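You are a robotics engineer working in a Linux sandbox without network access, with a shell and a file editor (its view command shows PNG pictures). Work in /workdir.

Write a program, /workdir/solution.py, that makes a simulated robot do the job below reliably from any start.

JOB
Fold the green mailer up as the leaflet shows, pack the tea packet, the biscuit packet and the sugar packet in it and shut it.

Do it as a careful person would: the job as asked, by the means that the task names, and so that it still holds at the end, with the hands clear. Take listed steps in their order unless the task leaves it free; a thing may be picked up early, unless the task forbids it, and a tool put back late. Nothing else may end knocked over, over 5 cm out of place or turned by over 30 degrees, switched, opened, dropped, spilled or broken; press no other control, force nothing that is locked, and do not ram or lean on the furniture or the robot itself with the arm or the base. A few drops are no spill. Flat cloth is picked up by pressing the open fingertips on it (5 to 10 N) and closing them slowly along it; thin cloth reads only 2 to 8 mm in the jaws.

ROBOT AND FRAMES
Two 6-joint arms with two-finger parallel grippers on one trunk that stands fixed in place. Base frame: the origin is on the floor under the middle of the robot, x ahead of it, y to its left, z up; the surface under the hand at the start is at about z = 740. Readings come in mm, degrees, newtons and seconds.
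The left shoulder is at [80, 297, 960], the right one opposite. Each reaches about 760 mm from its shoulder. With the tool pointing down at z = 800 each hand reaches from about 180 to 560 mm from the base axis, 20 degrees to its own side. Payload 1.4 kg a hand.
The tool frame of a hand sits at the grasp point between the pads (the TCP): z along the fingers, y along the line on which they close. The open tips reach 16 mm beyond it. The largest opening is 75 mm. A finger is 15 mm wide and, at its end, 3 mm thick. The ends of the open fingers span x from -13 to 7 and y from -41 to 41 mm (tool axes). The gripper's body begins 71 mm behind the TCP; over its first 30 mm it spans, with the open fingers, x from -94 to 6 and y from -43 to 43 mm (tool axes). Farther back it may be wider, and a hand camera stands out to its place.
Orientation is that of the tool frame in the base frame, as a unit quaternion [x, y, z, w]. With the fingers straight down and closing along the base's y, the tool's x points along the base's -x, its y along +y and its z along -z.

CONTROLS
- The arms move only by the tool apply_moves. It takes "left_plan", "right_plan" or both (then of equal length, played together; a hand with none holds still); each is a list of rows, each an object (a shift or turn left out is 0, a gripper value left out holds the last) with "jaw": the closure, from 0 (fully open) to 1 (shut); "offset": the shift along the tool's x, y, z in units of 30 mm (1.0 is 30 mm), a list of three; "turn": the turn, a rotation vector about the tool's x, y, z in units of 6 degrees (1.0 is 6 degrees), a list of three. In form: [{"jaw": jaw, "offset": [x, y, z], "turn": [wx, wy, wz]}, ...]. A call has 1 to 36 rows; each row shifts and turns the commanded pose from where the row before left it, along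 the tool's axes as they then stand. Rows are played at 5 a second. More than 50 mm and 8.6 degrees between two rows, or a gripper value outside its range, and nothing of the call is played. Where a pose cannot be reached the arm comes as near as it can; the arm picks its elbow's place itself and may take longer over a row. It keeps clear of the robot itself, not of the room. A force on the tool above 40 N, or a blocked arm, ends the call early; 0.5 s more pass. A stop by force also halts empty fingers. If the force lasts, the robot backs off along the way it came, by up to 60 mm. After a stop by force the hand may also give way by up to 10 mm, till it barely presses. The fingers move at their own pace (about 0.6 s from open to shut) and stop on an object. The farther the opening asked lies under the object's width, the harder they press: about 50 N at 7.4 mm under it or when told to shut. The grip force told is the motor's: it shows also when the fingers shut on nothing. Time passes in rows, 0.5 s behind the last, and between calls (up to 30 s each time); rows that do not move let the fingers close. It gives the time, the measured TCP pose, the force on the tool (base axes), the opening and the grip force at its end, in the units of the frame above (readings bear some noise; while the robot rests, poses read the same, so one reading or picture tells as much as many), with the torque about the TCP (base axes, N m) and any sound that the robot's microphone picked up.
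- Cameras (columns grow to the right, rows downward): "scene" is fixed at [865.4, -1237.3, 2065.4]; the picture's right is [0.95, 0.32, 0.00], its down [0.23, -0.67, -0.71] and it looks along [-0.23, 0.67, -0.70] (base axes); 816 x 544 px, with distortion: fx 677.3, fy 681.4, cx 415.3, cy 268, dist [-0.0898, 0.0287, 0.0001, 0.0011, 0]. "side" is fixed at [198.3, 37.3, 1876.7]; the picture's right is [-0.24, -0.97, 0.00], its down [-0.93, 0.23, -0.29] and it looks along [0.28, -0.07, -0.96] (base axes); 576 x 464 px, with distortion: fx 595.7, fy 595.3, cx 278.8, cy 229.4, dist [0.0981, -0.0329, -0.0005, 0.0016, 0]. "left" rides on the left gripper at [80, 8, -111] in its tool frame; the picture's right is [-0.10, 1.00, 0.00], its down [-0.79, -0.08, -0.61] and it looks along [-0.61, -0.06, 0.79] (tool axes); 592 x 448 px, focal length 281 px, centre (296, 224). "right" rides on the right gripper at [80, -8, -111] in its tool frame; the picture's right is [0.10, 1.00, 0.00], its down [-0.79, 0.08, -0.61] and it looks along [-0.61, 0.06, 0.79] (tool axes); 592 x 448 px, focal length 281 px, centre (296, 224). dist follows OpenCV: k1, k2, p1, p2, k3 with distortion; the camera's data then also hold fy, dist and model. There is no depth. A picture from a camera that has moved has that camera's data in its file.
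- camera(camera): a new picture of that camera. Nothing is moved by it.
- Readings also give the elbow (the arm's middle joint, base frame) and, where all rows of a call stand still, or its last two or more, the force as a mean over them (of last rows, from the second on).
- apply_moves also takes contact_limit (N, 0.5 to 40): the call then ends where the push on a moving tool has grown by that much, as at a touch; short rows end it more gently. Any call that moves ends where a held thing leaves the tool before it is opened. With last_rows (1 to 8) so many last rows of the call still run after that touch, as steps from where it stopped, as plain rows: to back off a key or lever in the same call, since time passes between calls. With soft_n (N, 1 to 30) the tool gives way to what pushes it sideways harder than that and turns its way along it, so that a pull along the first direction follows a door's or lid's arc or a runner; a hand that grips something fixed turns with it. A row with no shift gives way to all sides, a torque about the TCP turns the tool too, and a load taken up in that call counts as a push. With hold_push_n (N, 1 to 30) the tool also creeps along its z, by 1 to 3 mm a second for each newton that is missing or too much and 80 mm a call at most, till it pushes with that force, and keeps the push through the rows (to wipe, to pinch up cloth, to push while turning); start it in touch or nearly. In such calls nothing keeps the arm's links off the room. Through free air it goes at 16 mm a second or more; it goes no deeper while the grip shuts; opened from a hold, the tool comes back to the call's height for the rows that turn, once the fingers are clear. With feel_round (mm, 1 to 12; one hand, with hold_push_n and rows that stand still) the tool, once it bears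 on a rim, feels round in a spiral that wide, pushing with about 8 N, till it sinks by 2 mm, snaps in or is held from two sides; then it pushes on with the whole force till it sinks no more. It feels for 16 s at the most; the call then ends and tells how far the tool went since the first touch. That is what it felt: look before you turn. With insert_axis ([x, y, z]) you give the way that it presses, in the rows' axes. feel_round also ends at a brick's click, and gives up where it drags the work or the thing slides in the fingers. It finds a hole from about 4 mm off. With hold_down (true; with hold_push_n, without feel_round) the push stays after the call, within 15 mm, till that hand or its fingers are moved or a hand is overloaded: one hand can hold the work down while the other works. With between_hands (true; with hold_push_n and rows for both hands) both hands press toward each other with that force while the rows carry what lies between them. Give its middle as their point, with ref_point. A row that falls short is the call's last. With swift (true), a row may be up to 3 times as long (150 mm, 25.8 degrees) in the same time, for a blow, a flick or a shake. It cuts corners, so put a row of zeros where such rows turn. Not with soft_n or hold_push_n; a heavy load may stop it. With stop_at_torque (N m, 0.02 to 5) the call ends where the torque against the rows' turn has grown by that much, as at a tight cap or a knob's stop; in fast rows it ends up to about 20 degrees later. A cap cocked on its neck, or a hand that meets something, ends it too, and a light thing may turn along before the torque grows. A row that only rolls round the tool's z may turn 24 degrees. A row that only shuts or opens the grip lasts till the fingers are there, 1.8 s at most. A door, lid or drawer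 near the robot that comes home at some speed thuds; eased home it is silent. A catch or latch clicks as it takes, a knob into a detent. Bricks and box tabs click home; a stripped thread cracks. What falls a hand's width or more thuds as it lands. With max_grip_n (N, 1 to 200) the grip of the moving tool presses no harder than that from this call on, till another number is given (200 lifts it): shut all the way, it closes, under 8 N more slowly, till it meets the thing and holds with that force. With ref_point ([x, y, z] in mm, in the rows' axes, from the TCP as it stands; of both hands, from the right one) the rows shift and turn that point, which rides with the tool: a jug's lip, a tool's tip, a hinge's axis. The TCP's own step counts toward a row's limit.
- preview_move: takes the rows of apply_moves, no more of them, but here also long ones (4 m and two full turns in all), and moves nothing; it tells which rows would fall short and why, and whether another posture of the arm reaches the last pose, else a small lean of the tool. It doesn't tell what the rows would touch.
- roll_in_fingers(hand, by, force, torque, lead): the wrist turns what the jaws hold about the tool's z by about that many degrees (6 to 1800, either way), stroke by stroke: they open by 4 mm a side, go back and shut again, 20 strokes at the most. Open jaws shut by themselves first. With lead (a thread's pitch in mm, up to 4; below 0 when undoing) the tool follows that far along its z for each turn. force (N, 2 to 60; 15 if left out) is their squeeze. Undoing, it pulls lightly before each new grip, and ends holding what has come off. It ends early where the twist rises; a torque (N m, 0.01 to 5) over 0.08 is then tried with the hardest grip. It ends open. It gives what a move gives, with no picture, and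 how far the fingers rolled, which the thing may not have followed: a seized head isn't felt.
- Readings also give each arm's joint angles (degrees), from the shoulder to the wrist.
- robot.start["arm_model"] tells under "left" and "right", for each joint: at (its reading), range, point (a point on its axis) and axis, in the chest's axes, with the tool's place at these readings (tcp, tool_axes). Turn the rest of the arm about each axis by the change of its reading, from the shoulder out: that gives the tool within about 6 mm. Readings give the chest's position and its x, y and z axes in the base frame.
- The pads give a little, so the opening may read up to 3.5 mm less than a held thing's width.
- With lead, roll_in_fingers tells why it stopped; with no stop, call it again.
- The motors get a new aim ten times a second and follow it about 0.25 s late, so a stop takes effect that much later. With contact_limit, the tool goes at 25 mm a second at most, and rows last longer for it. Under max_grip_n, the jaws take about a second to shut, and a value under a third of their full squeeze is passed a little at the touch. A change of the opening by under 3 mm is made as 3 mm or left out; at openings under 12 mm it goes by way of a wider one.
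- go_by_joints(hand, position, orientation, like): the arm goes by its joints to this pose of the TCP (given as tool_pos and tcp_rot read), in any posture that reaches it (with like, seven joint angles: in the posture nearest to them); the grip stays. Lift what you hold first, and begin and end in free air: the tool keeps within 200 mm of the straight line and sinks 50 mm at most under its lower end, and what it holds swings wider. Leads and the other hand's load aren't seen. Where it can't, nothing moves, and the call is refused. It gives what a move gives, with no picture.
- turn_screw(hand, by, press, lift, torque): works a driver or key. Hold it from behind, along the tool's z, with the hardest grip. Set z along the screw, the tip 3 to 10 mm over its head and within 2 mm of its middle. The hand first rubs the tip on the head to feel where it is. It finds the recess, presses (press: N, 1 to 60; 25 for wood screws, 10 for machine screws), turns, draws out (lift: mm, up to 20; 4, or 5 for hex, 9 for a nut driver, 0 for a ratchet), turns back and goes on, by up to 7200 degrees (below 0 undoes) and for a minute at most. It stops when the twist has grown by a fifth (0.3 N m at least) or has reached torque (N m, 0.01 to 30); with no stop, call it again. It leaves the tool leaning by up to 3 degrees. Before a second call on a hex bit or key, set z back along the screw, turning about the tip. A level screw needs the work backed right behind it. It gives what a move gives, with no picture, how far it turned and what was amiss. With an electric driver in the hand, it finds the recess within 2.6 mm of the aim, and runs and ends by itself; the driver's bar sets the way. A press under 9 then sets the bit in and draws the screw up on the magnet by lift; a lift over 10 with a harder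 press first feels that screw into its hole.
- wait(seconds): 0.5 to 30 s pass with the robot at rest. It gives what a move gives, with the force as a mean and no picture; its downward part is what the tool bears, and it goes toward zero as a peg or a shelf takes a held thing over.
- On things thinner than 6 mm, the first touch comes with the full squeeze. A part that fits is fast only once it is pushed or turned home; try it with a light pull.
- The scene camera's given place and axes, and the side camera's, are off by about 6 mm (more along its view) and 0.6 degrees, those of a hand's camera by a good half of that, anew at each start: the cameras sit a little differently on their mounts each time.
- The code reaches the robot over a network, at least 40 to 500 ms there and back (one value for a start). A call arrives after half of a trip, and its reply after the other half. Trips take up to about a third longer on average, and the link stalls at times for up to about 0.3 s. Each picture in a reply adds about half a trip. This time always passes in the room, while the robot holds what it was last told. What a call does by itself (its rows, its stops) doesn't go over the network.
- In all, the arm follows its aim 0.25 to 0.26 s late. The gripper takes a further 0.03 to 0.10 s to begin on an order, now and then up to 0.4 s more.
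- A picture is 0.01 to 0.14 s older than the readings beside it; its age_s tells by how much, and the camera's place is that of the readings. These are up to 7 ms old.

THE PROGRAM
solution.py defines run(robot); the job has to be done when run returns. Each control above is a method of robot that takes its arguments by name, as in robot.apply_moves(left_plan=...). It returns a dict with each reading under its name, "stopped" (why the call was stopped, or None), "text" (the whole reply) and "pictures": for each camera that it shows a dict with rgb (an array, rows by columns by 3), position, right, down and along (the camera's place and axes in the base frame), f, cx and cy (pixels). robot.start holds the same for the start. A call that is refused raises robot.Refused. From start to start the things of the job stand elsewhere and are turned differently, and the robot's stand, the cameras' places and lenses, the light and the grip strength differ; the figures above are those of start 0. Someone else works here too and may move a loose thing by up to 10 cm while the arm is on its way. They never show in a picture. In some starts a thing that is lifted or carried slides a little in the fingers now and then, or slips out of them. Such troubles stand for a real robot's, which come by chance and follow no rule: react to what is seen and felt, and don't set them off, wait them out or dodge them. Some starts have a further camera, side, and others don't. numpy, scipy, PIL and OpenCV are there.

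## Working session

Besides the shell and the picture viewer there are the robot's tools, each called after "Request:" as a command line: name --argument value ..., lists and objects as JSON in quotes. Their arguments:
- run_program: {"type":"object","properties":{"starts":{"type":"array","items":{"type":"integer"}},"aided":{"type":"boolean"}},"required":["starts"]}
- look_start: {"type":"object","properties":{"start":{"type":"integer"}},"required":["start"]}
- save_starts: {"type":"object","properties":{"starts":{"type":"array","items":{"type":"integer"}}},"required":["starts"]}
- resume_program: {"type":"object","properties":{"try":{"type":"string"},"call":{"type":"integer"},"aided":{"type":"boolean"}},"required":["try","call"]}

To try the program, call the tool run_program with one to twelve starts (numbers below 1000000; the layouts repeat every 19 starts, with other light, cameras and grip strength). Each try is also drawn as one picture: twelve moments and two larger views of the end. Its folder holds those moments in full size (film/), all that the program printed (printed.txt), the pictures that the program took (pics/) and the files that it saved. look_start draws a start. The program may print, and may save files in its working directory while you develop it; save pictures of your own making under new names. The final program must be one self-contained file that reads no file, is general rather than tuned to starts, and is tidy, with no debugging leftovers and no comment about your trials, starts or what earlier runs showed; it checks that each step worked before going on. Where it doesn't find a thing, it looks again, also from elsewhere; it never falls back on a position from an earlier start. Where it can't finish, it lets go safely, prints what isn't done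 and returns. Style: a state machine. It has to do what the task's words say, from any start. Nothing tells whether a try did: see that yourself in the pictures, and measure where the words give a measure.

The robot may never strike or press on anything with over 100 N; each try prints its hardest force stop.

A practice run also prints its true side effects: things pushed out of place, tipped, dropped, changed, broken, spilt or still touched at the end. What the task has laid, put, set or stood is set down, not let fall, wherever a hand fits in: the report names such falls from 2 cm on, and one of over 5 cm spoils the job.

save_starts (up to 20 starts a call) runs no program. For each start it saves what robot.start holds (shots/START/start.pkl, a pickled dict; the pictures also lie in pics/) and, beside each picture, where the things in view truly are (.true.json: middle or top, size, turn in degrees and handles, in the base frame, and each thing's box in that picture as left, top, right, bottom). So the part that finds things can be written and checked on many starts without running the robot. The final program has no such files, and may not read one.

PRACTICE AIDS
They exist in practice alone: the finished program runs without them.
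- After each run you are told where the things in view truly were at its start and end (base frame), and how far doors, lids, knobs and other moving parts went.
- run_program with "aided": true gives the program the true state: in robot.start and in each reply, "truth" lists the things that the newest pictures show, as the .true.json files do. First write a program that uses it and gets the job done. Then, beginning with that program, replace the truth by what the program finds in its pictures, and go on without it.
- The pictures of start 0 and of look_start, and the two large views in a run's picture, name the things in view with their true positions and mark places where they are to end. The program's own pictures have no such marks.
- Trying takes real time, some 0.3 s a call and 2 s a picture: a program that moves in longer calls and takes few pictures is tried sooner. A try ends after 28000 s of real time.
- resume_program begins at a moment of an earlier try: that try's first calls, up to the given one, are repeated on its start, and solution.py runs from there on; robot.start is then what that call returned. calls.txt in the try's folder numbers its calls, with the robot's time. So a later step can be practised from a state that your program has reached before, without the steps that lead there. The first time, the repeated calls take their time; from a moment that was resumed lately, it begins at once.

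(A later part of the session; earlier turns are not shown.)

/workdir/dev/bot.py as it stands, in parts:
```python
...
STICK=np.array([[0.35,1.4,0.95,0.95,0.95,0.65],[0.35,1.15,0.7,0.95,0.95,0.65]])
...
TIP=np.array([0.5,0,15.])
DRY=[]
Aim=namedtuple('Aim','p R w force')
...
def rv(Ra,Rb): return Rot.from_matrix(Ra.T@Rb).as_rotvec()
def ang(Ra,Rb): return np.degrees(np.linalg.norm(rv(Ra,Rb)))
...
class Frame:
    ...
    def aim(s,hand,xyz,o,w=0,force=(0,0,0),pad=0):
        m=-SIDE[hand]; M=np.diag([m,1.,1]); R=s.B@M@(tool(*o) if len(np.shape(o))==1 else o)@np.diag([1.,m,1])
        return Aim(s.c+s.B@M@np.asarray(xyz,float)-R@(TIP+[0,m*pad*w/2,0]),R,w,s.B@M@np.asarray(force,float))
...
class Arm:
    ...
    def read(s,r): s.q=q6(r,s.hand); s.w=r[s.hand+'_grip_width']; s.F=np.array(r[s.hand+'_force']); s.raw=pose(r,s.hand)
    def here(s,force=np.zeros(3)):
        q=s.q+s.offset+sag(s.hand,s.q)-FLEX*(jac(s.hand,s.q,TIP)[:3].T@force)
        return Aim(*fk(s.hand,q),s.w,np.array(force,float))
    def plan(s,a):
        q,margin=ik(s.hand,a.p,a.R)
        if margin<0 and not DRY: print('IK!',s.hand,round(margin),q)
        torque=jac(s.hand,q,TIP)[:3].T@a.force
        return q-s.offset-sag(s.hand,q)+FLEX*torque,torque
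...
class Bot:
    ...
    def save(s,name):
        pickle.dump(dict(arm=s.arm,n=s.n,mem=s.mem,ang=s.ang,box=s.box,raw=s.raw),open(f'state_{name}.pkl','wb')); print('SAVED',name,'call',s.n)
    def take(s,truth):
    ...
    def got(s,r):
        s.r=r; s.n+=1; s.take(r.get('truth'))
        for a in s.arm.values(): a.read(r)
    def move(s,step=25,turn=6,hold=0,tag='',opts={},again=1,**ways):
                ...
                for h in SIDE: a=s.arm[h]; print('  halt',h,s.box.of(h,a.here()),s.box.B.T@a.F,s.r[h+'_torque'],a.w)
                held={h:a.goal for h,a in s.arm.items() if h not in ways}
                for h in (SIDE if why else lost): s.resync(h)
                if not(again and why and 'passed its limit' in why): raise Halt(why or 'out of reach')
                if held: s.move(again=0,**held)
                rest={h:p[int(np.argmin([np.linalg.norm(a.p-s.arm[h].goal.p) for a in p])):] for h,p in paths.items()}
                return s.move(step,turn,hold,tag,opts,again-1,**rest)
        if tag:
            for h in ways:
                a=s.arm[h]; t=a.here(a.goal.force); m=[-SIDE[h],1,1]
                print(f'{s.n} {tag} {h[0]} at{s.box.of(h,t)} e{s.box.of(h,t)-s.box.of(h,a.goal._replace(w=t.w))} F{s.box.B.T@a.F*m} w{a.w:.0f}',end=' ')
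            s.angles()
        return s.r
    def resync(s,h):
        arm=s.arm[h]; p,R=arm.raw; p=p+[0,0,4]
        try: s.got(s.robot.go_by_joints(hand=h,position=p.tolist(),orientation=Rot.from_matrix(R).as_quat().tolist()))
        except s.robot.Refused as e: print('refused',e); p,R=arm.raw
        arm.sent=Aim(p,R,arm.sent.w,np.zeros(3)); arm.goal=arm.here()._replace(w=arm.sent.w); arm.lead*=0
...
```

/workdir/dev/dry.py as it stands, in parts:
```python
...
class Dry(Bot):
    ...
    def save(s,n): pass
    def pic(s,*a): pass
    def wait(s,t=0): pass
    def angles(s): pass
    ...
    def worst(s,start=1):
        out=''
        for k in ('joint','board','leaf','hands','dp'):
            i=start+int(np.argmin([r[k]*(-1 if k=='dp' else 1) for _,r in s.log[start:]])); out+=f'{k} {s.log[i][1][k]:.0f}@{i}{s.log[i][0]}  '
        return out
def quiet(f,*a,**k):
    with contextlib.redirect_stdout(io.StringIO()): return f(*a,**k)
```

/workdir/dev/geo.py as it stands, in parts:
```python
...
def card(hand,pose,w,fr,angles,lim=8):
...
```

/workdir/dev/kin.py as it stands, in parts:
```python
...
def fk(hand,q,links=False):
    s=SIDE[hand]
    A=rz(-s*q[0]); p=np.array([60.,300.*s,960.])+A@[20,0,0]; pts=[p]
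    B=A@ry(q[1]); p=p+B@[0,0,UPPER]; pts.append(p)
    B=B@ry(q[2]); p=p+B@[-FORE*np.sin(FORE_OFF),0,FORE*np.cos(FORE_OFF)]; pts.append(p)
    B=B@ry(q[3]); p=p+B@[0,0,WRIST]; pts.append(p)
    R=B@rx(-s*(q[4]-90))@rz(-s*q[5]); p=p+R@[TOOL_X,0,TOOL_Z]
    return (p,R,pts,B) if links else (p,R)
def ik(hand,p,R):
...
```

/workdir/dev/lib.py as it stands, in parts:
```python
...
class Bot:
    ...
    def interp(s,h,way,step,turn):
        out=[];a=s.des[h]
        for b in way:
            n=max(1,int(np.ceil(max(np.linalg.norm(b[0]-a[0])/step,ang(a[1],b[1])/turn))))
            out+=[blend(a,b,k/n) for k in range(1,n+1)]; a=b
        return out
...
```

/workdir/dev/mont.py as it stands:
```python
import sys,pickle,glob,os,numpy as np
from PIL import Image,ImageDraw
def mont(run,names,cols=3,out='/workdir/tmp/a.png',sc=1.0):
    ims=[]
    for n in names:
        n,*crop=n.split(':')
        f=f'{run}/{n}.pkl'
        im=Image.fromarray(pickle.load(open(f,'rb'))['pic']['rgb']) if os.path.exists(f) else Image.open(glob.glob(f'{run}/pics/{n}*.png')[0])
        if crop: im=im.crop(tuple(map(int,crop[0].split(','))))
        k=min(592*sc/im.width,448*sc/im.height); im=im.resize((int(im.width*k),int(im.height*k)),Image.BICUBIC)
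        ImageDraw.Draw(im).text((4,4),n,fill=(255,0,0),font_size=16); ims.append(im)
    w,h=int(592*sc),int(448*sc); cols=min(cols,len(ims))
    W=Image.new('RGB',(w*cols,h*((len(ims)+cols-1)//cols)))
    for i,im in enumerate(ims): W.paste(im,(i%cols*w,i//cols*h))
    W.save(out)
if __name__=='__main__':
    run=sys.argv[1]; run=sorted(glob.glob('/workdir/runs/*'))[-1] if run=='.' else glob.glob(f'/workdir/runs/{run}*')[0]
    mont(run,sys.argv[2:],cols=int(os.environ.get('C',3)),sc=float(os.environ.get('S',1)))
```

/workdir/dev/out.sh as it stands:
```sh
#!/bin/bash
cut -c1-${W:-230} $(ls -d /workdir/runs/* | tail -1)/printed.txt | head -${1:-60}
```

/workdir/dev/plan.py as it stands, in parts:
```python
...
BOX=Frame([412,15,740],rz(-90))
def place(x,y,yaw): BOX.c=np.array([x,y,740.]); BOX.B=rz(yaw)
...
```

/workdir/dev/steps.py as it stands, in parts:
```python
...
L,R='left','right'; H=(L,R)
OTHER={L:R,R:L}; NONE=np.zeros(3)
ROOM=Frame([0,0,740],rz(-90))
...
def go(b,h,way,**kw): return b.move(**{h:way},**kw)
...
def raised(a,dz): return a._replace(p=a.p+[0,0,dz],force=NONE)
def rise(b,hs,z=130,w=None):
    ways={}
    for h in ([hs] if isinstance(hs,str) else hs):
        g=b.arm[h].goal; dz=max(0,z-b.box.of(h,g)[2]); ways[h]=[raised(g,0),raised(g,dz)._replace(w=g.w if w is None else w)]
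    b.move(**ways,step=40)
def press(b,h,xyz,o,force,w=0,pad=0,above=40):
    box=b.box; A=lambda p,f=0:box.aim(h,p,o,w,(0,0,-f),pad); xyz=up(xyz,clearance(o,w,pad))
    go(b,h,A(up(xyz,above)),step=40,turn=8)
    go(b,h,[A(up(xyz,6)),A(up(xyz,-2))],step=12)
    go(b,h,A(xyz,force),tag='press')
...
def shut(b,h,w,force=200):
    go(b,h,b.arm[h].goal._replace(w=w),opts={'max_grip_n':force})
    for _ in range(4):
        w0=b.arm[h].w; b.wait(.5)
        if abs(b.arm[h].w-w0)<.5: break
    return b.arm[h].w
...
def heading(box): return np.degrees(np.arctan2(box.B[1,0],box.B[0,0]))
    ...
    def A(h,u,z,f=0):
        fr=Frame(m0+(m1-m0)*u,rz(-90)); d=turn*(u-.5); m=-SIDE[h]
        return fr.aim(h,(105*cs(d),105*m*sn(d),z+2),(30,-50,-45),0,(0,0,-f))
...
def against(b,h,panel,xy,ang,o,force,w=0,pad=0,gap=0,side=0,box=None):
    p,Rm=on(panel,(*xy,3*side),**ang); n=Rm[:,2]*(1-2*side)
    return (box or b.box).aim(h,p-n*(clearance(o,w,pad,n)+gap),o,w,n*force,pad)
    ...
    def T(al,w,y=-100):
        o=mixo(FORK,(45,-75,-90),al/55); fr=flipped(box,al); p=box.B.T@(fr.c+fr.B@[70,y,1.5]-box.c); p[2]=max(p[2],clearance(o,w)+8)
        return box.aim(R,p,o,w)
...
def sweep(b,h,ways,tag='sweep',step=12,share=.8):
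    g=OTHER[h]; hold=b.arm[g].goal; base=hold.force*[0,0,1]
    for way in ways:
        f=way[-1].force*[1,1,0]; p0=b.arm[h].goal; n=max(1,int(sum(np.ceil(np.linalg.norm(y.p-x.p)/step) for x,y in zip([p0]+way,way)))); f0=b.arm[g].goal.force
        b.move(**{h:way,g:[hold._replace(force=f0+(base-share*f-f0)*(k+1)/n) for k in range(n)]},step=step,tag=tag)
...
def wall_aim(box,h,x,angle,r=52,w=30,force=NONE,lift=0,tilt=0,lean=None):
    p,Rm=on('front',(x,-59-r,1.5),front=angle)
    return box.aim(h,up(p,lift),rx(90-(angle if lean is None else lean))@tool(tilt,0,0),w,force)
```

View /workdir/tmp/a.png

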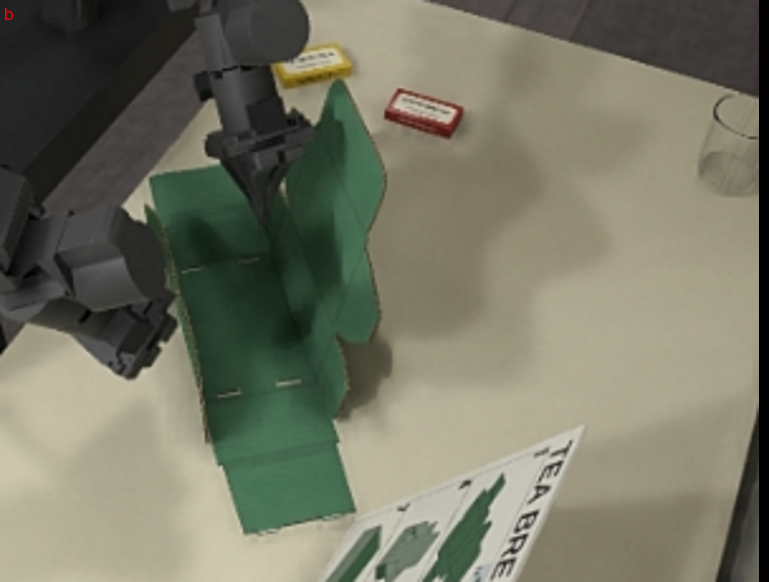

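```bash
cd /workdir; cat >> dev/steps.py <<'E'
def slide(b,centre,yaw,h=R,x=35):
    box=b.box; t=b.ang.get('front',87); A=lambda fr,**k:wall_aim(fr,h,x,t,lean=90,r=47,**k)
    g=OTHER[h]; go(b,g,ROOM.aim(g,(290,330,190),(15,0,-60)),step=40,turn=8)
    go(b,h,A(box,w=44,lift=70),step=40,turn=8); go(b,h,A(box,w=44),step=15,tag='straddle',hold=1)
    print(shut(b,h,0,20)); d=(yaw-heading(box)+180)%360-180; c=np.array([*centre,740.])
    go(b,h,[A(Frame(box.c+(c-box.c)*u,rz(d*u)@box.B),w=0) for u in np.linspace(0,1,7)[1:]],step=10,turn=4,tag='slide',hold=2)
    shut(b,h,30); rise(b,h,130); b.angles()
EARS={'fear':((0,(45,-45,-120)),(30,(45,-30,-120)),(60,(45,-15,-120))),'bear':((0,(45,15,-105)),(30,(50,0,-90)),(60,(55,-15,-90)),(90,(60,-30,-90)),(120,(65,-30,-90)))}
def tween(table,t): return tuple(np.interp(t,[k for k,_ in table],[v[i] for _,v in table]) for i in range(3))
def ear(b,h,name,top=145,wait=5):
    box=b.box; s=-1 if name=='fear' else 1; wall={'fear':'front','bear':'back'}[name]; t0=b.ang.get(wall,85)
    S=lambda t,f,gap=0,x=131:against(b,h,name+'R',(x,s*81),{wall:t0,name+'R':t},tween(EARS[name],t),f,gap=gap,box=box)
    a=S(-5,0,14); far=S(-5,0,14,175)
    go(b,h,[raised(far,90),far,a] if s>0 else [raised(a,90),a],step=30,turn=8,tag='behind')
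    sweep(b,h,[[S(t,.5+t/40) for t in ts] for ts in ((0,15,30,45),(60,75,90),(105,120,132,top))],step=10)
    b.pic('scene',name+h); b.wait(wait); b.angles()
    sweep(b,h,[[S(t,f) for t,f in ((130,1.5),(110,.5),(90,0),(70,0))]+[S(70,0,20)]],step=15,tag='ease')
    go(b,h,raised(b.arm[h].goal,90),step=40,tag='up')
def ears(b,h):
    g=OTHER[h]; go(b,h,b.box.aim(h,(170,-80,130),EARS['fear'][0][1]),step=40,turn=8)
    press(b,g,(20,0,3),(20,0,0),20,above=110)
    ear(b,h,'fear'); ear(b,h,'bear'); rise(b,g,130); b.save('ears'+h[0])
E
cat > /tmp/d.py <<'E'
import sys; sys.path.insert(0,'/workdir/dev')
from dry import *
import steps
from steps import *
for pl in eval(sys.argv[1]):
    b=Dry(*pl); print(pl); b.ang={'front':87,'back':78}
    for f in sys.argv[2:]:
        n=len(b.log); quiet(lambda:eval(f,dict(vars(steps),b=b))); print(' ',f,b.worst(max(n,1)))
E
python3 /tmp/d.py "[(414,46,-50)]" "slide(b,(400,10),-90)"; python3 /tmp/d.py "[(400,10,-90),(420,0,-90),(380,0,-90)]" "ears(b,R)" "ears(b,L)"
```

```text
(414, 46, -50)
  slide(b,(400,10),-90) joint 16@1go:9  board 99@1go:9  leaf 99@1go:9  hands 99@1go:9  dp 14@6rise:16  
(400, 10, -90)
  ears(b,R) joint -2@10behind  board 29@4behind  leaf 5@10behind  hands 24@7sweep  dp 97@13sweep  
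  ears(b,L) joint -6@27behind  board 26@21behind  leaf 99@17go:9  hands 27@24sweep  dp 100@30sweep  
(420, 0, -90)
  ears(b,R) joint -28@10behind  board 41@4behind  leaf -10@10behind  hands 24@7sweep  dp 102@13sweep  
  ears(b,L) joint -28@27behind  board 37@21behind  leaf 99@17go:9  hands 25@24sweep  dp 102@30sweep  
(380, 0, -90)
  ears(b,R) joint 3@4behind  board 11@4behind  leaf 26@10behind  hands 26@7sweep  dp 94@13sweep  
  ears(b,L) joint 3@21behind  board 6@21behind  leaf 99@17go:9  hands 30@24sweep  dp 95@30sweep  
```

```bash
cd /workdir; cat > /tmp/p.py <<'E'
import sys; sys.path.insert(0,'/workdir/dev')
from plan import *
import plan
from steps import *
place(400,10,-90)
ang={'front':87,'back':78,'fearR':75}
for o in ((45,15,-105),(50,0,-90),(55,0,-90),(55,15,-105),(60,10,-90),(60,0,-100)):
  print(o)
  for p in ((131,78,22),(160,80,22),(165,80,60),(165,60,100),(175,30,60),(175,-30,80)):
    a=BOX.aim('right',p,o); q,m=ik('right',a.p,a.R); print('  ',p,round(m),q.round(0),geo.card('right',a[:2],0,(BOX.c,BOX.B),ang))
E
python3 /tmp/p.py
```

```text
(45, 15, -105)
   (131, 78, 22) 23 [ 7. 72. 51. 65. 46.  3.] {'bearR': (np.float64(6.7), 'f+0')}
   (160, 80, 22) 19 [ 3. 74. 49. 69. 46. -1.] {}
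   (165, 80, 60) 13 [ 3. 70. 48. 75. 46. -2.] {}
   (165, 60, 100) 14 [ 3. 60. 58. 74. 46. -2.] {}
   (175, 30, 60) 26 [ 2. 56. 75. 62. 46. -3.] {}
   (175, -30, 80) 34 [ 2. 42. 97. 54. 46. -3.] {}
(50, 0, -90)
   (131, 78, 22) 38 [ 5. 60. 78. 36. 40.  8.] {'bearR': (np.float64(3.0), 'f+0')}
   (160, 80, 22) 38 [ 1. 61. 76. 42. 40.  2.] {}
   (165, 80, 60) 38 [ 1. 56. 75. 48. 40.  1.] {}
   (165, 60, 100) 38 [ 1. 48. 81. 50. 40.  1.] {}
   (175, 30, 60) 38 [-1. 47. 93. 40. 40. -1.] {}
   (175, -30, 80) 38 [ -1.  34. 112.  35.  40.  -1.] {}
(55, 0, -90)
   (131, 78, 22) 33 [ 4. 61. 78. 35. 35.  7.] {'bearR': (np.float64(3.6), 'f+0')}
   (160, 80, 22) 33 [ 0. 63. 75. 42. 35.  0.] {}
   (165, 80, 60) 33 [-0. 58. 74. 48. 35. -1.] {}
   (165, 60, 100) 33 [-0. 49. 81. 50. 35. -1.] {}
   (175, 30, 60) 33 [-2. 49. 93. 41. 35. -3.] {}
   (175, -30, 80) 33 [ -2.  36. 111.  36.  35.  -4.] {}
(55, 15, -105)
   (131, 78, 22) 13 [ 5. 80. 42. 73. 36. -3.] {'bearR': (np.float64(6.6), 'f+0')}
   (160, 80, 22) 7 [ 1. 83. 36. 80. 37. -8.] {}
   (165, 80, 60) 3 [ 1. 78. 36. 85. 37. -9.] {}
   (165, 60, 100) 7 [ 1. 66. 52. 81. 37. -9.] {}
   (175, 30, 60) 19 [ -0.  63.  69.  69.  38. -11.] {}
   (175, -30, 80) 28 [ -1.  48.  93.  60.  38. -11.] {}
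(60, 10, -90)
   (131, 78, 22) 25 [  4.  75.  54.  62.  31. -12.] {'bearR': (np.float64(6.5), 'f+0')}
   (160, 80, 22) 17 [  0.  77.  48.  71.  31. -19.] {}
   (165, 80, 60) 12 [ -0.  73.  48.  76.  32. -20.] {}
   (165, 60, 100) 13 [ -0.  62.  60.  75.  32. -20.] {}
   (175, 30, 60) 24 [ -2.  60.  74.  64.  32. -22.] {}
   (175, -30, 80) 30 [ -2.  47.  97.  56.  32. -23.] {}
(60, 0, -100)
   (131, 78, 22) 28 [ 2. 64. 77. 35. 30. 14.] {'table': (np.float64(6.9), 'body'), 'bearR': (np.float64(4.9), 'f+0')}
   (160, 80, 22) 28 [-1. 66. 73. 43. 30.  7.] {'table': (np.float64(6.9), 'body')}
   (165, 80, 60) 28 [-2. 61. 73. 49. 30.  6.] {}
   (165, 60, 100) 28 [-2. 52. 81. 50. 30.  6.] {}
   (175, 30, 60) 28 [-4. 53. 91. 42. 30.  3.] {}
   (175, -30, 80) 28 [ -4.  40. 110.  37.  30.   2.] {}
```

```bash
cd /workdir; python3 - <<'E'
s=open('dev/steps.py').read()
s=s.replace("(0,(45,15,-105))","(0,(48,8,-98))")
s=s.replace("""a=S(-5,0,14); far=S(-5,0,14,175)
    go(b,h,[raised(far,90),far,a] if s>0 else [raised(a,90),a],step=30,turn=8,tag='behind')""","""a=S(-5,0,8); far=S(-5,0,8,165)
    go(b,h,[box.aim(h,(170,20,95),EARS[name][0][1]),raised(far,30),far,a] if s>0 else [raised(a,80),a],step=30,turn=8,tag='behind')""")
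s=s.replace("go(b,h,raised(b.arm[h].goal,90),step=40,tag='up')","go(b,h,box.aim(h,(165,s*25,95),tween(EARS[name],70)),step=30,tag='up')")
open('dev/steps.py','w').write(s)
E
python3 /tmp/d.py "[(400,10,-90),(390,0,-90)]" "ears(b,R)" "ears(b,L)"
cat > solution.py <<'E'
import sys; sys.path.insert(0,'/workdir/dev')
from steps import *
def run(robot):
    b=Bot(robot,('037','f2')); print(b.ang)
    slide(b,(395,10),-90); b.pic('scene','slid'); b.save('s')
    ears(b,R); b.pic('scene','a')
    ears(b,L); b.pic('scene','b'); print(b.ang)
E
```

```text
(400, 10, -90)
  ears(b,R) joint 9@4behind  board 30@4behind  leaf 21@10behind  hands 24@7sweep  dp 97@13sweep  
  ears(b,L) joint 9@21behind  board 32@21behind  leaf 99@17go:9  hands 27@24sweep  dp 100@30sweep  
(390, 0, -90)
  ears(b,R) joint 6@4behind  board 27@4behind  leaf 31@10behind  hands 26@7sweep  dp 96@13sweep  
  ears(b,L) joint 7@21behind  board 22@21behind  leaf 99@17go:9  hands 28@24sweep  dp 97@30sweep  
```

Request:
resume_program --try "037_start12" --call 98 --aided true

```text
start 12: the program ran to its end; ended at 419 s after 55 calls; force stops 0; side effects: none; picture: runs/038_start12/film.png
truly, at the start (base frame, mm): green mailer middle [408.0, 50.0, 741.0], turned -90.0 degrees; tea packet middle [303.0, 476.0, 748.0], turned 45.0 degrees; green mailer inside top [412.0, 50.0, 743.0], turned -90.0 degrees; biscuit packet middle [433.0, 354.0, 748.0], turned -27.0 degrees; sugar packet middle [297.0, -202.0, 748.0], turned -116.0 degrees; green mailer right front ear middle [314.0, -67.0, 741.0], turned to -0.0 degrees (shut 90.0, open 0.0); green mailer front wall middle [313.0, 49.0, 741.0], turned to -0.0 degrees (shut 90.0, open 0.0); green mailer right outer wall middle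 [408.0, -80.0, 741.0], turned to -0.0 degrees (shut 90.0, open 0.0); green mailer left inner wall middle [407.0, 259.0, 741.0], turned to 0.0 degrees (shut 90.0, open 0.0); green mailer right wall top middle [408.0, -120.0, 741.0], turned to 0.0 degrees (shut 90.0, open 0.0); green mailer left wall top middle [407.0, 220.0, 741.0], turned to 0.0 degrees (shut 90.0, open 0.0); green mailer left front ear middle [313.0, 166.0, 741.0], turned to -0.0 degrees (shut 90.0, open 0.0); green mailer right inner wall middle [408.0, -159.0, 741.0], turned to 0.0 degrees (shut 90.0, open 0.0); green mailer left outer wall middle [407.0, 180.0, 741.0], turned to -0.0 degrees (shut 90.0, open 0.0); green mailer right back ear middle [502.0, -66.0, 741.0], turned to 0.0 degrees (shut 90.0, open 0.0); green mailer back wall middle [503.0, 50.0, 741.0], turned to -0.0 degrees (shut 90.0, open 0.0)
truly, at the end (base frame, mm): green mailer middle [399.0, 10.0, 741.0], turned -89.0 degrees; tea packet middle [303.0, 476.0, 748.0], turned 45.0 degrees; green mailer inside top [403.0, 10.0, 743.0], turned -89.0 degrees; biscuit packet middle [468.0, 452.0, 748.0], turned 0.0 degrees; sugar packet middle [403.0, -396.0, 748.0], turned 180.0 degrees; green mailer left wall top middle [396.0, 179.0, 742.0], turned to 0.7 degrees (shut 90.0, open 0.0); green mailer left inner wall middle [396.0, 219.0, 742.0], turned to -0.1 degrees (shut 90.0, open 0.0); green mailer left back ear middle [452.0, 101.0, 785.0], turned to 89.3 degrees (shut 90.0, open 0.0); green mailer left outer wall middle [397.0, 140.0, 742.0], turned to 0.0 degrees (shut 90.0, open 0.0); green mailer right front ear middle [354.0, -80.0, 784.0], turned to 92.9 degrees (shut 90.0, open 0.0); green mailer left lid wing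 middle [523.0, 121.0, 853.0], turned to 0.1 degrees (shut 90.0, open 0.0); green mailer right back ear middle [455.0, -82.0, 785.0], turned to 83.4 degrees (shut 90.0, open 0.0); green mailer front wall middle [327.0, 8.0, 775.0], turned to 69.9 degrees (shut 90.0, open 0.0); green mailer left front ear middle [322.0, 124.0, 773.0], turned to -10.2 degrees (shut 90.0, open 0.0); green mailer lid middle [525.0, 12.0, 854.0], turned to 0.3 degrees (shut 90.0, open 0.0); green mailer back wall middle [477.0, 11.0, 773.0], turned to 59.0 degrees (shut 90.0, open 0.0)
truly, parts that move: green mailer right front ear turns from 90 (shut) to 0 (open) degrees: -0 at the start, -25.4 to 158.4 on the way, 92.9 at the end; green mailer front wall turns from 90 (shut) to 0 (open) degrees: -0 at the start, -0 to 145.6 on the way, 69.9 at the end; green mailer right outer wall turns from 90 (shut) to 0 (open) degrees: -0 at the start, -0 to 0.1 on the way, 0 at the end; green mailer left inner wall turns from 90 (shut) to 0 (open) degrees: 0 at the start, -0.1 to 0 on the way, -0.1 at the end; green mailer right wall top turns from 90 (shut) to 0 (open) degrees: 0 at the start, 0 to 0.5 on the way, 0.5 at the end; green mailer left wall top turns from 90 (shut) to 0 (open) degrees: 0 at the start, -0.1 to 0.9 on the way, 0.7 at the end; green mailer left front ear turns from 90 (shut) to 0 (open) degrees: -0 at the start, -25.1 to 0.1 on the way, -10.2 at the end; green mailer right inner wall turns from 90 (shut) to 0 (open) degrees: 0 at the start, 0 to 0 on the way, -0 at the end
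0.  24.4] w0 | [399.0, 10.0, 741.0] -90.0 0 bearR=84
129 up r at[165.   23.8  95.3] e[-0.  -1.2  0.3] F[ 0.   0.6 -1.8] w0 | [399.0, 10.0, 741.0] -90.0 0 
SAVED earsr call 130
135 press r at[21.8 -1.3  0.2] e[ 1.8 -1.3 -5.8] F[-1.3  0.1 19.7] w0 | [399.0, 10.0, 741.0] -90.0 0 
136 behind l at[127.5 -63.8  27.7] e[-3.6 15.1  9.7] F[ 1.4 -0.3  5.7] w0 | [399.0, 10.0, 741.0] -89.0 0 front=60 fearL=-9
137 sweep l at[119.6 -32.1  32.6] e[-3.1  5.9  2.7] F[-0.3 -2.1  2.3] w0 137 sweep r at[21.6 -4.5 -0.9] e[ 1.6 -4.2 -6.9] F[-0.4  0.5 22.5] w0 | [399.0, 10.0, 741.0] -89.0 0 front=70 fearL=-10
138 sweep l at[ 92.5 -25.1  35.3] e[-4.5 -1.   1.3] F[ 0.8 -2.5  1.2] w0 138 sweep r at[19.6 -3.7  0.2] e[-0.4 -3.3 -5.8] F[ 2.2 -1.1 22.1] w0 | [399.0, 10.0, 741.0] -89.0 0 
139 sweep l at[ 57.5 -54.7  25.4] e[ -3.9 -19.3  -5.5] F[0.8 0.  0.7] w0 139 sweep r at[22.5 -2.   0.3] e[ 2.5 -1.7 -5.7] F[ 1.9 -4.6 20.8] w0 | [399.0, 10.0, 741.0] -89.0 0 
| [399.0, 10.0, 741.0] -89.0 0 
142 ease l at[128.6 -36.   29.1] e[ 0.1 -1.8 -1.8] F[-0.2  1.7 -2.3] w0 142 ease r at[22.4 -3.8 -1. ] e[ 2.4 -3.4 -7. ] F[-0.4  0.5 21. ] w0 | [399.0, 10.0, 741.0] -89.0 0 
143 up l at[163.9 -22.1  95.4] e[-1.5  0.   0.4] F[-0.8  0.7 -1.7] w0 | [399.0, 10.0, 741.0] -89.0 0 
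144 behind l at[126.6  85.    5.7] e[-2.9 -1.3 -5.1] F[ 1.   5.5 -1.4] w0 | [399.0, 10.0, 741.0] -89.0 0 
145 sweep l at[125.   54.5  25.5] e[ 0.8  4.8 -7.1] F[ 0.6  4.6 -3. ] w0 145 sweep r at[22.3 -2.3 -0.2] e[ 2.3 -2.  -6.2] F[-1.1 -0.4 22.2] w0 | [399.0, 10.0, 741.0] -89.0 0 back=75 bearL=31
146 sweep l at[93.8 34.8 40.4] e[-2.4 -0.2 -1. ] F[2.  0.8 1.4] w0 146 sweep r at[20.  -3.7 -0.1] e[ 0.  -3.4 -6.1] F[ 0.9  1.  23.1] w0 | [399.0, 10.0, 741.0] -89.0 0 bearL=90
147 sweep l at[58.7 52.9 33.5] e[-0.1  5.7 -0.7] F[ 2.5 -2.9  3.1] w0 147 sweep r at[19.5 -5.7 -0.4] e[-0.5 -5.3 -6.4] F[ 0.9  1.2 22.4] w0 | [399.0, 10.0, 741.0] -89.0 0 back=56 bearL=151
| [399.0, 10.0, 741.0] -89.0 0 bearL=153
150 ease l at[128.4  45.7  33.6] e[-0.8  0.7 -1.9] F[-0.6 -1.7  3.1] w0 150 ease r at[21.6 -2.  -0.4] e[ 1.6 -1.7 -6.4] F[-1.6 -0.9 22.6] w0 | [399.0, 10.0, 741.0] -89.0 0 back=59 bearL=89
151 up l at[164.4  24.5  96.2] e[-0.6 -0.5  1.2] F[ 0.5  2.1 -0.8] w0 | [399.0, 10.0, 741.0] -89.0 0 
SAVED earsl call 152
{'fearR': 92.9, 'front': 69.9, 'outerR': 0.0, 'innerL': -0.1, 'topR': 0.5, 'topL': 0.7, 'fearL': -10.2, 'innerR': -0.0, 'outerL': 0.0, 'bearR': 83.4, 'back': 59.0, 'bearL': 89.3, 'wingL': 0.1, 'lid': 0.3, 'wingR': 0.1, 'tuck': -1.1}
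```

```bash
cd /workdir; W=210 dev/out.sh 32; python3 dev/mont.py . slid:330,130,630,360 fearright:330,130,630,360 bearright:330,130,630,360 a:330,130,630,360 fearleft:330,130,630,360 b:330,130,630,360
```

```text
{'fearR': -6.7, 'front': 86.9, 'outerR': 0.0, 'innerL': -0.0, 'topR': 0.0, 'topL': 0.8, 'fearL': -10.3, 'innerR': -0.0, 'outerL': 0.0, 'bearR': -1.0, 'back': 78.1, 'bearL': -1.0, 'wingL': 0.1, 'lid': 0.5, 'wing
101 straddle r at[ 35.7 -60.7  49.8] e[0.7 0.9 1.3] F[ 0.4 -0.8  1.1] w44 | [414.0, 46.0, 741.0] -50.0 0 
2.7
105 slide r at[ 32.6 -61.6  50.8] e[-1.2  4.5  2.4] F[-2.   3.5  0. ] w3 | [399.0, 10.0, 742.0] -89.0 0 front=89 back=75
| [399.0, 10.0, 741.0] -89.0 0 front=87
SAVED s call 109
113 press l at[19.5  0.   4.5] e[-0.5  0.  -1.5] F[-1.2 -0.5 22.2] w0 | [399.0, 10.0, 741.0] -89.0 0 
114 behind r at[128.9 -69.7  27.8] e[-0.7  7.6  5.2] F[ 0.5 -0.8  0.5] w0 | [399.0, 10.0, 741.0] -89.0 0 fearR=-2
115 sweep r at[123.4 -37.3  21.4] e[ 1.8 -3.5 -3.5] F[ 0.1 -3.6  1.2] w0 115 sweep l at[18.8 -1.3  4.3] e[-1.2 -1.3 -1.7] F[ 0.9  1.4 23.3] w0 | [399.0, 10.0, 741.0] -89.0 0 fearR=42 front=90
116 sweep r at[ 94.1 -18.4  26.3] e[-2.4  0.8  0.7] F[ 1.5 -2.   1. ] w0 116 sweep l at[16.5  0.   5.4] e[-3.5  0.  -0.6] F[ 2.4 -1.4 24. ] w0 | [399.0, 10.0, 741.0] -89.0 0 fearR=93 front=86
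117 sweep r at[ 56.  -43.7  23.1] e[ -4.9 -13.4  -2. ] F[ 0.4  2.8 -2.5] w0 117 sweep l at[18.7  1.1  5.1] e[-1.3  1.1 -0.9] F[ 3.4 -5.8 22.3] w0 | [399.0, 10.0, 741.0] -89.0 0 fearR=158 front=74
| [399.0, 10.0, 741.0] -90.0 0 
120 ease r at[127.4 -29.4  23.5] e[-0.8 -1.3 -1.5] F[-0.3  1.4 -2.6] w0 120 ease l at[19.8 -0.7  3.8] e[-0.1 -0.4 -2.2] F[-0.4  0.3 23.6] w0 | [399.0, 10.0, 741.0] -90.0 0 fearR=93
121 up r at[166.5 -23.5  95.3] e[ 1.1 -1.4  0.3] F[ 0.   0.7 -1.7] w0 | [399.0, 10.0, 741.0] -90.0 0 
122 behind r at[126.3  83.1  16. ] e[-3.2  0.  -1.8] F[ 0.5  3.2 -1.9] w0 | [399.0, 10.0, 741.0] -90.0 0 
123 sweep r at[124.7  45.7  21.4] e[ 0.3  3.7 -7.6] F[-0.1  3.8 -2.9] w0 123 sweep l at[19.4 -0.9  3.8] e[-0.6 -0.5 -2.2] F[-0.2 -0.2 24.6] w0 | [399.0, 10.0, 741.0] -90.0 0 bearR=41 back=80
124 sweep r at[90.8 21.1 34.3] e[-5.3 -4.1  0.7] F[1.7 0.7 1.1] w0 124 sweep l at[16.6 -1.3  4.7] e[-3.4 -1.  -1.3] F[ 1.4  0.4 24.3] w0 | [399.0, 10.0, 741.0] -90.0 0 bearR=97
125 sweep r at[59.2 47.5 37.5] e[0.  9.1 7.5] F[ 2.6 -2.7  3.3] w0 125 sweep l at[16.9 -3.1  4. ] e[-3.1 -2.8 -2. ] F[ 1.7  1.2 24.3] w0 | [399.0, 10.0, 741.0] -90.0 0 bearR=142 back=59
| [399.0, 10.0, 741.0] -90.0 0 bearR=143
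128 ease r at[129.8  36.5  30.1] e[ 0.5  0.  -0.4] F[-0.4 -2.6  1. ] w0 128 ease l at[18.9 -0.   4. ] e[-1.1  0.3 -2. ] F[-0.   0.  24.4] w0 | [399.0, 10.0, 741.0] -90.0 0 bearR=84
129 up r at[165.   23.8  95.3] e[-0.  -1.2  0.3] F[ 0.   0.6 -1.8] w0 | [399.0, 10.0, 741.0] -90.0 0 
SAVED earsr call 130
135 press r at[21.8 -1.3  0.2] e[ 1.8 -1.3 -5.8] F[-1.3  0.1 19.7] w0 | [399.0, 10.0, 741.0] -90.0 0 
136 behind l at[127.5 -63.8  27.7] e[-3.6 15.1  9.7] F[ 1.4 -0.3  5.7] w0 | [399.0, 10.0, 741.0] -89.0 0 front=60 fearL=-9
137 sweep l at[119.6 -32.1  32.6] e[-3.1  5.9  2.7] F[-0.3 -2.1  2.3] w0 137 sweep r at[21.6 -4.5 -0.9] e[ 1.6 -4.2 -6.9] F[-0.4  0.5 22.5] w0 | [399.0, 10.0, 741.0] -89.0 0 front=70 fearL=-10
138 sweep l at[ 92.5 -25.1  35.3] e[-4.5 -1.   1.3] F[ 0.8 -2.5  1.2] w0 138 sweep r at[19.6 -3.7  0.2] e[-0.4 -3.3 -5.8] F[ 2.2 -1.1 22.1] w0 | [399.0, 10.0, 741.0] -89.0 0 
139 sweep l at[ 57.5 -54.7  25.4] e[ -3.9 -19.3  -5.5] F[0.8 0.  0.7] w0 139 sweep r at[22.5 -2.   0.3] e[ 2.5 -1.7 -5.7] F[ 1.9 -4.6 20.8] w0 | [399.0, 10.0, 741.0] -89.0 0 
| [399.0, 10.0, 741.0] -89.0 0 
142 ease l at[128.6 -36.   29.1] e[ 0.1 -1.8 -1.8] F[-0.2  1.7 -2.3] w0 142 ease r at[22.4 -3.8 -1. ] e[ 2.4 -3.4 -7. ] F[-0.4  0.5 21. ] w0 | [399.0, 10.0, 741.0] -89.0 0 
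143 up l at[163.9 -22.1  95.4] e[-1.5  0.   0.4] F[-0.8  0.7 -1.7] w0 | [399.0, 10.0, 741.0] -89.0 0 
144 behind l at[126.6  85.    5.7] e[-2.9 -1.3 -5.1] F[ 1.   5.5 -1.4] w0 | [399.0, 10.0, 741.0] -89.0 0 
145 sweep l at[125.   54.5  25.5] e[ 0.8  4.8 -7.1] F[ 0.6  4.6 -3. ] w0 145 sweep r at[22.3 -2.3 -0.2] e[ 2.3 -2.  -6.2] F[-1.1 -0.4 22.2] w0 | [399.0, 10.0, 741.0] -89.0 0 back=75 bearL=31
```

View /workdir/tmp/a.png

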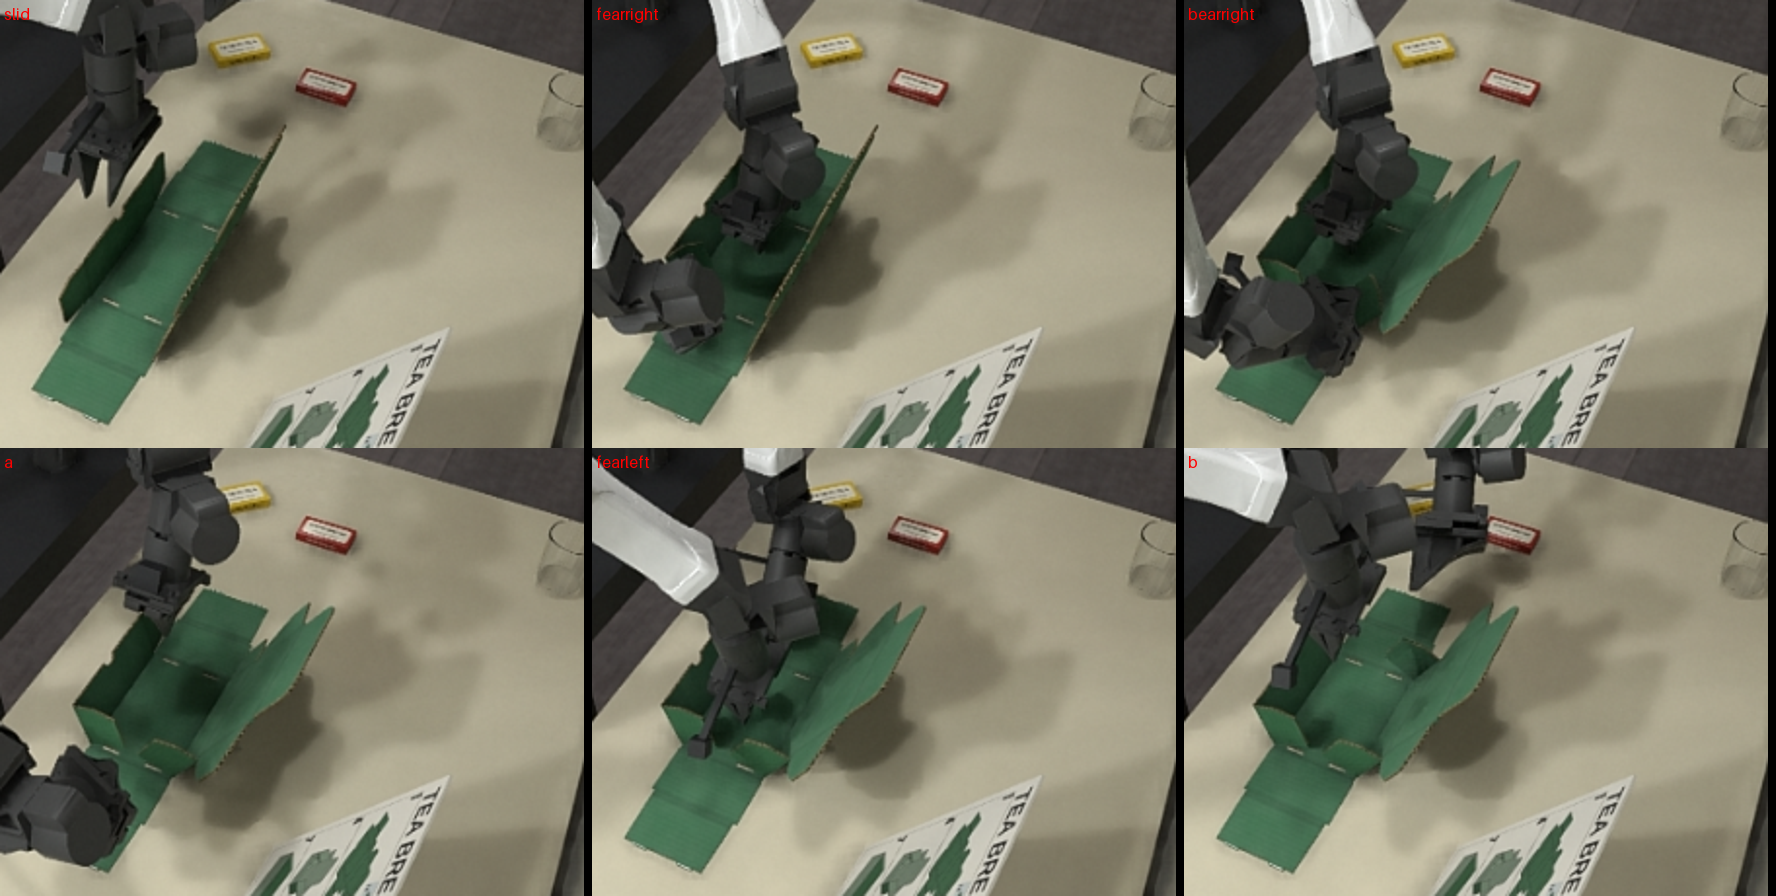

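```bash
cd /workdir; python3 - <<'E'
s=open('dev/bot.py').read()
s=s.replace("""        if tag:
            for h in ways:""","""        for h in ways:
            a=s.arm[h]
            if not a.goal.force.any() and not DRY: LOG.append((s.n,h,tag,a.plan(a.goal)[0],a.q.copy(),a.lead.copy(),ik(h,*a.sent[:2])[0]))
        if tag:
            for h in ways:""")
s=s.replace("DRY=[]","DRY=[]; LOG=[]")
s=s.replace("""    def resync(s,h):""","""    def settle(s,hs,within=1.5):
        for h in ([hs] if isinstance(hs,str) else hs):
            a=s.arm[h]
            for _ in range(3):
                t=a.here(a.goal.force); e=t.p+t.R@TIP-a.goal.p-a.goal.R@TIP
                if DRY or np.linalg.norm(e)<within: break
                dq=a.plan(a.goal)[0]-a.q; cmd=ik(h,*a.sent[:2])[0]; act=np.abs(dq)>.12; turn=act&(np.sign(dq)!=a.lead)
                print('   settle',h[0],e,np.round(dq,2).tolist(),a.lead)
                cmd=cmd+act*dq+turn*np.sign(dq)*STICK.sum(0); a.lead=np.where(act,np.sign(dq),a.lead)
                b=Aim(*fk(h,cmd),a.sent.w,a.sent.force); row={'offset':(a.sent.R.T@(b.p-a.sent.p)/30).tolist(),'turn':(np.degrees(rv(a.sent.R,b.R))/6).tolist()}
                s.got(s.robot.apply_moves(**{h+'_plan':[row,{}]})); a.sent=b
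    def resync(s,h):""")
s=s.replace("raw=s.raw),open(f'state_{name}.pkl','wb'));","raw=s.raw),open(f'state_{name}.pkl','wb')); pickle.dump(LOG,open('log.pkl','wb'));")
open('dev/bot.py','w').write(s)
s=open('dev/steps.py').read()
i=s.index('def ear(b'); j=s.index('def ears(b')
s=s[:i]+'''def ear(b,h,name,top=135,wait=5):
    box=b.box; s=-1 if name=='fear' else 1; wall={'fear':'front','bear':'back'}[name]; t0=b.ang.get(wall,85); e0=min(0,b.ang.get(name+h[0].upper(),0))
    def S(t,f,gap=0,x=131,lean=None):
        a=against(b,h,name+'R',(x,s*81),{wall:np.interp(t,(10,75),(t0,93)),name+'R':t},tween(EARS[name],t),f,gap=gap,box=box)
        return a._replace(force=a.force-[0,0,f*np.interp(t,(70,130),(0,.9))])
    a=S(e0,0,10); far=S(e0,0,10,165)
    go(b,h,[box.aim(h,(170,s*20 if s>0 else -75,95),EARS[name][0][1]),raised(far,30),far],step=30,turn=8); b.settle(h,3)
    go(b,h,a,tag='behind'); b.settle(h)
    sweep(b,h,[[S(t,.3+t/42) for t in ts] for ts in ((0,15,30,45),(60,75,90),(105,120,top))],step=10)
    b.pic('scene',name+h); b.wait(wait); b.angles()
    sweep(b,h,[[S(t,f) for t,f in ((120,1.5),(105,.5),(85,0),(65,0))]+[S(65,0,20)]],step=15,tag='ease')
    go(b,h,box.aim(h,(165,s*25,95),tween(EARS[name],70)),step=30,tag='up')
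'''+s[j:]
open('dev/steps.py','w').write(s)
E
python3 /tmp/d.py "[(400,10,-90),(390,0,-90)]" "ears(b,R)" "ears(b,L)"
cat > solution.py <<'E'
import sys; sys.path.insert(0,'/workdir/dev')
from steps import *
def run(robot):
    b=Bot(robot,('038','s'))
    ears(b,R); b.pic('scene','a')
    ears(b,L); b.pic('scene','b'); print(b.ang)
E
```

```text
(400, 10, -90)
  ears(b,R) joint 9@4go:9  board 32@5behind  leaf 27@12behind  hands 39@8sweep  dp 93@15sweep  
  ears(b,L) joint 9@24behind  board 24@24behind  leaf 99@19go:9  hands 40@27sweep  dp 97@34sweep  
(390, 0, -90)
  ears(b,R) joint 6@5behind  board 16@5behind  leaf 37@12behind  hands 41@8sweep  dp 93@15sweep  
  ears(b,L) joint 7@24behind  board 15@24behind  leaf 99@19go:9  hands 41@27sweep  dp 93@34sweep  
```

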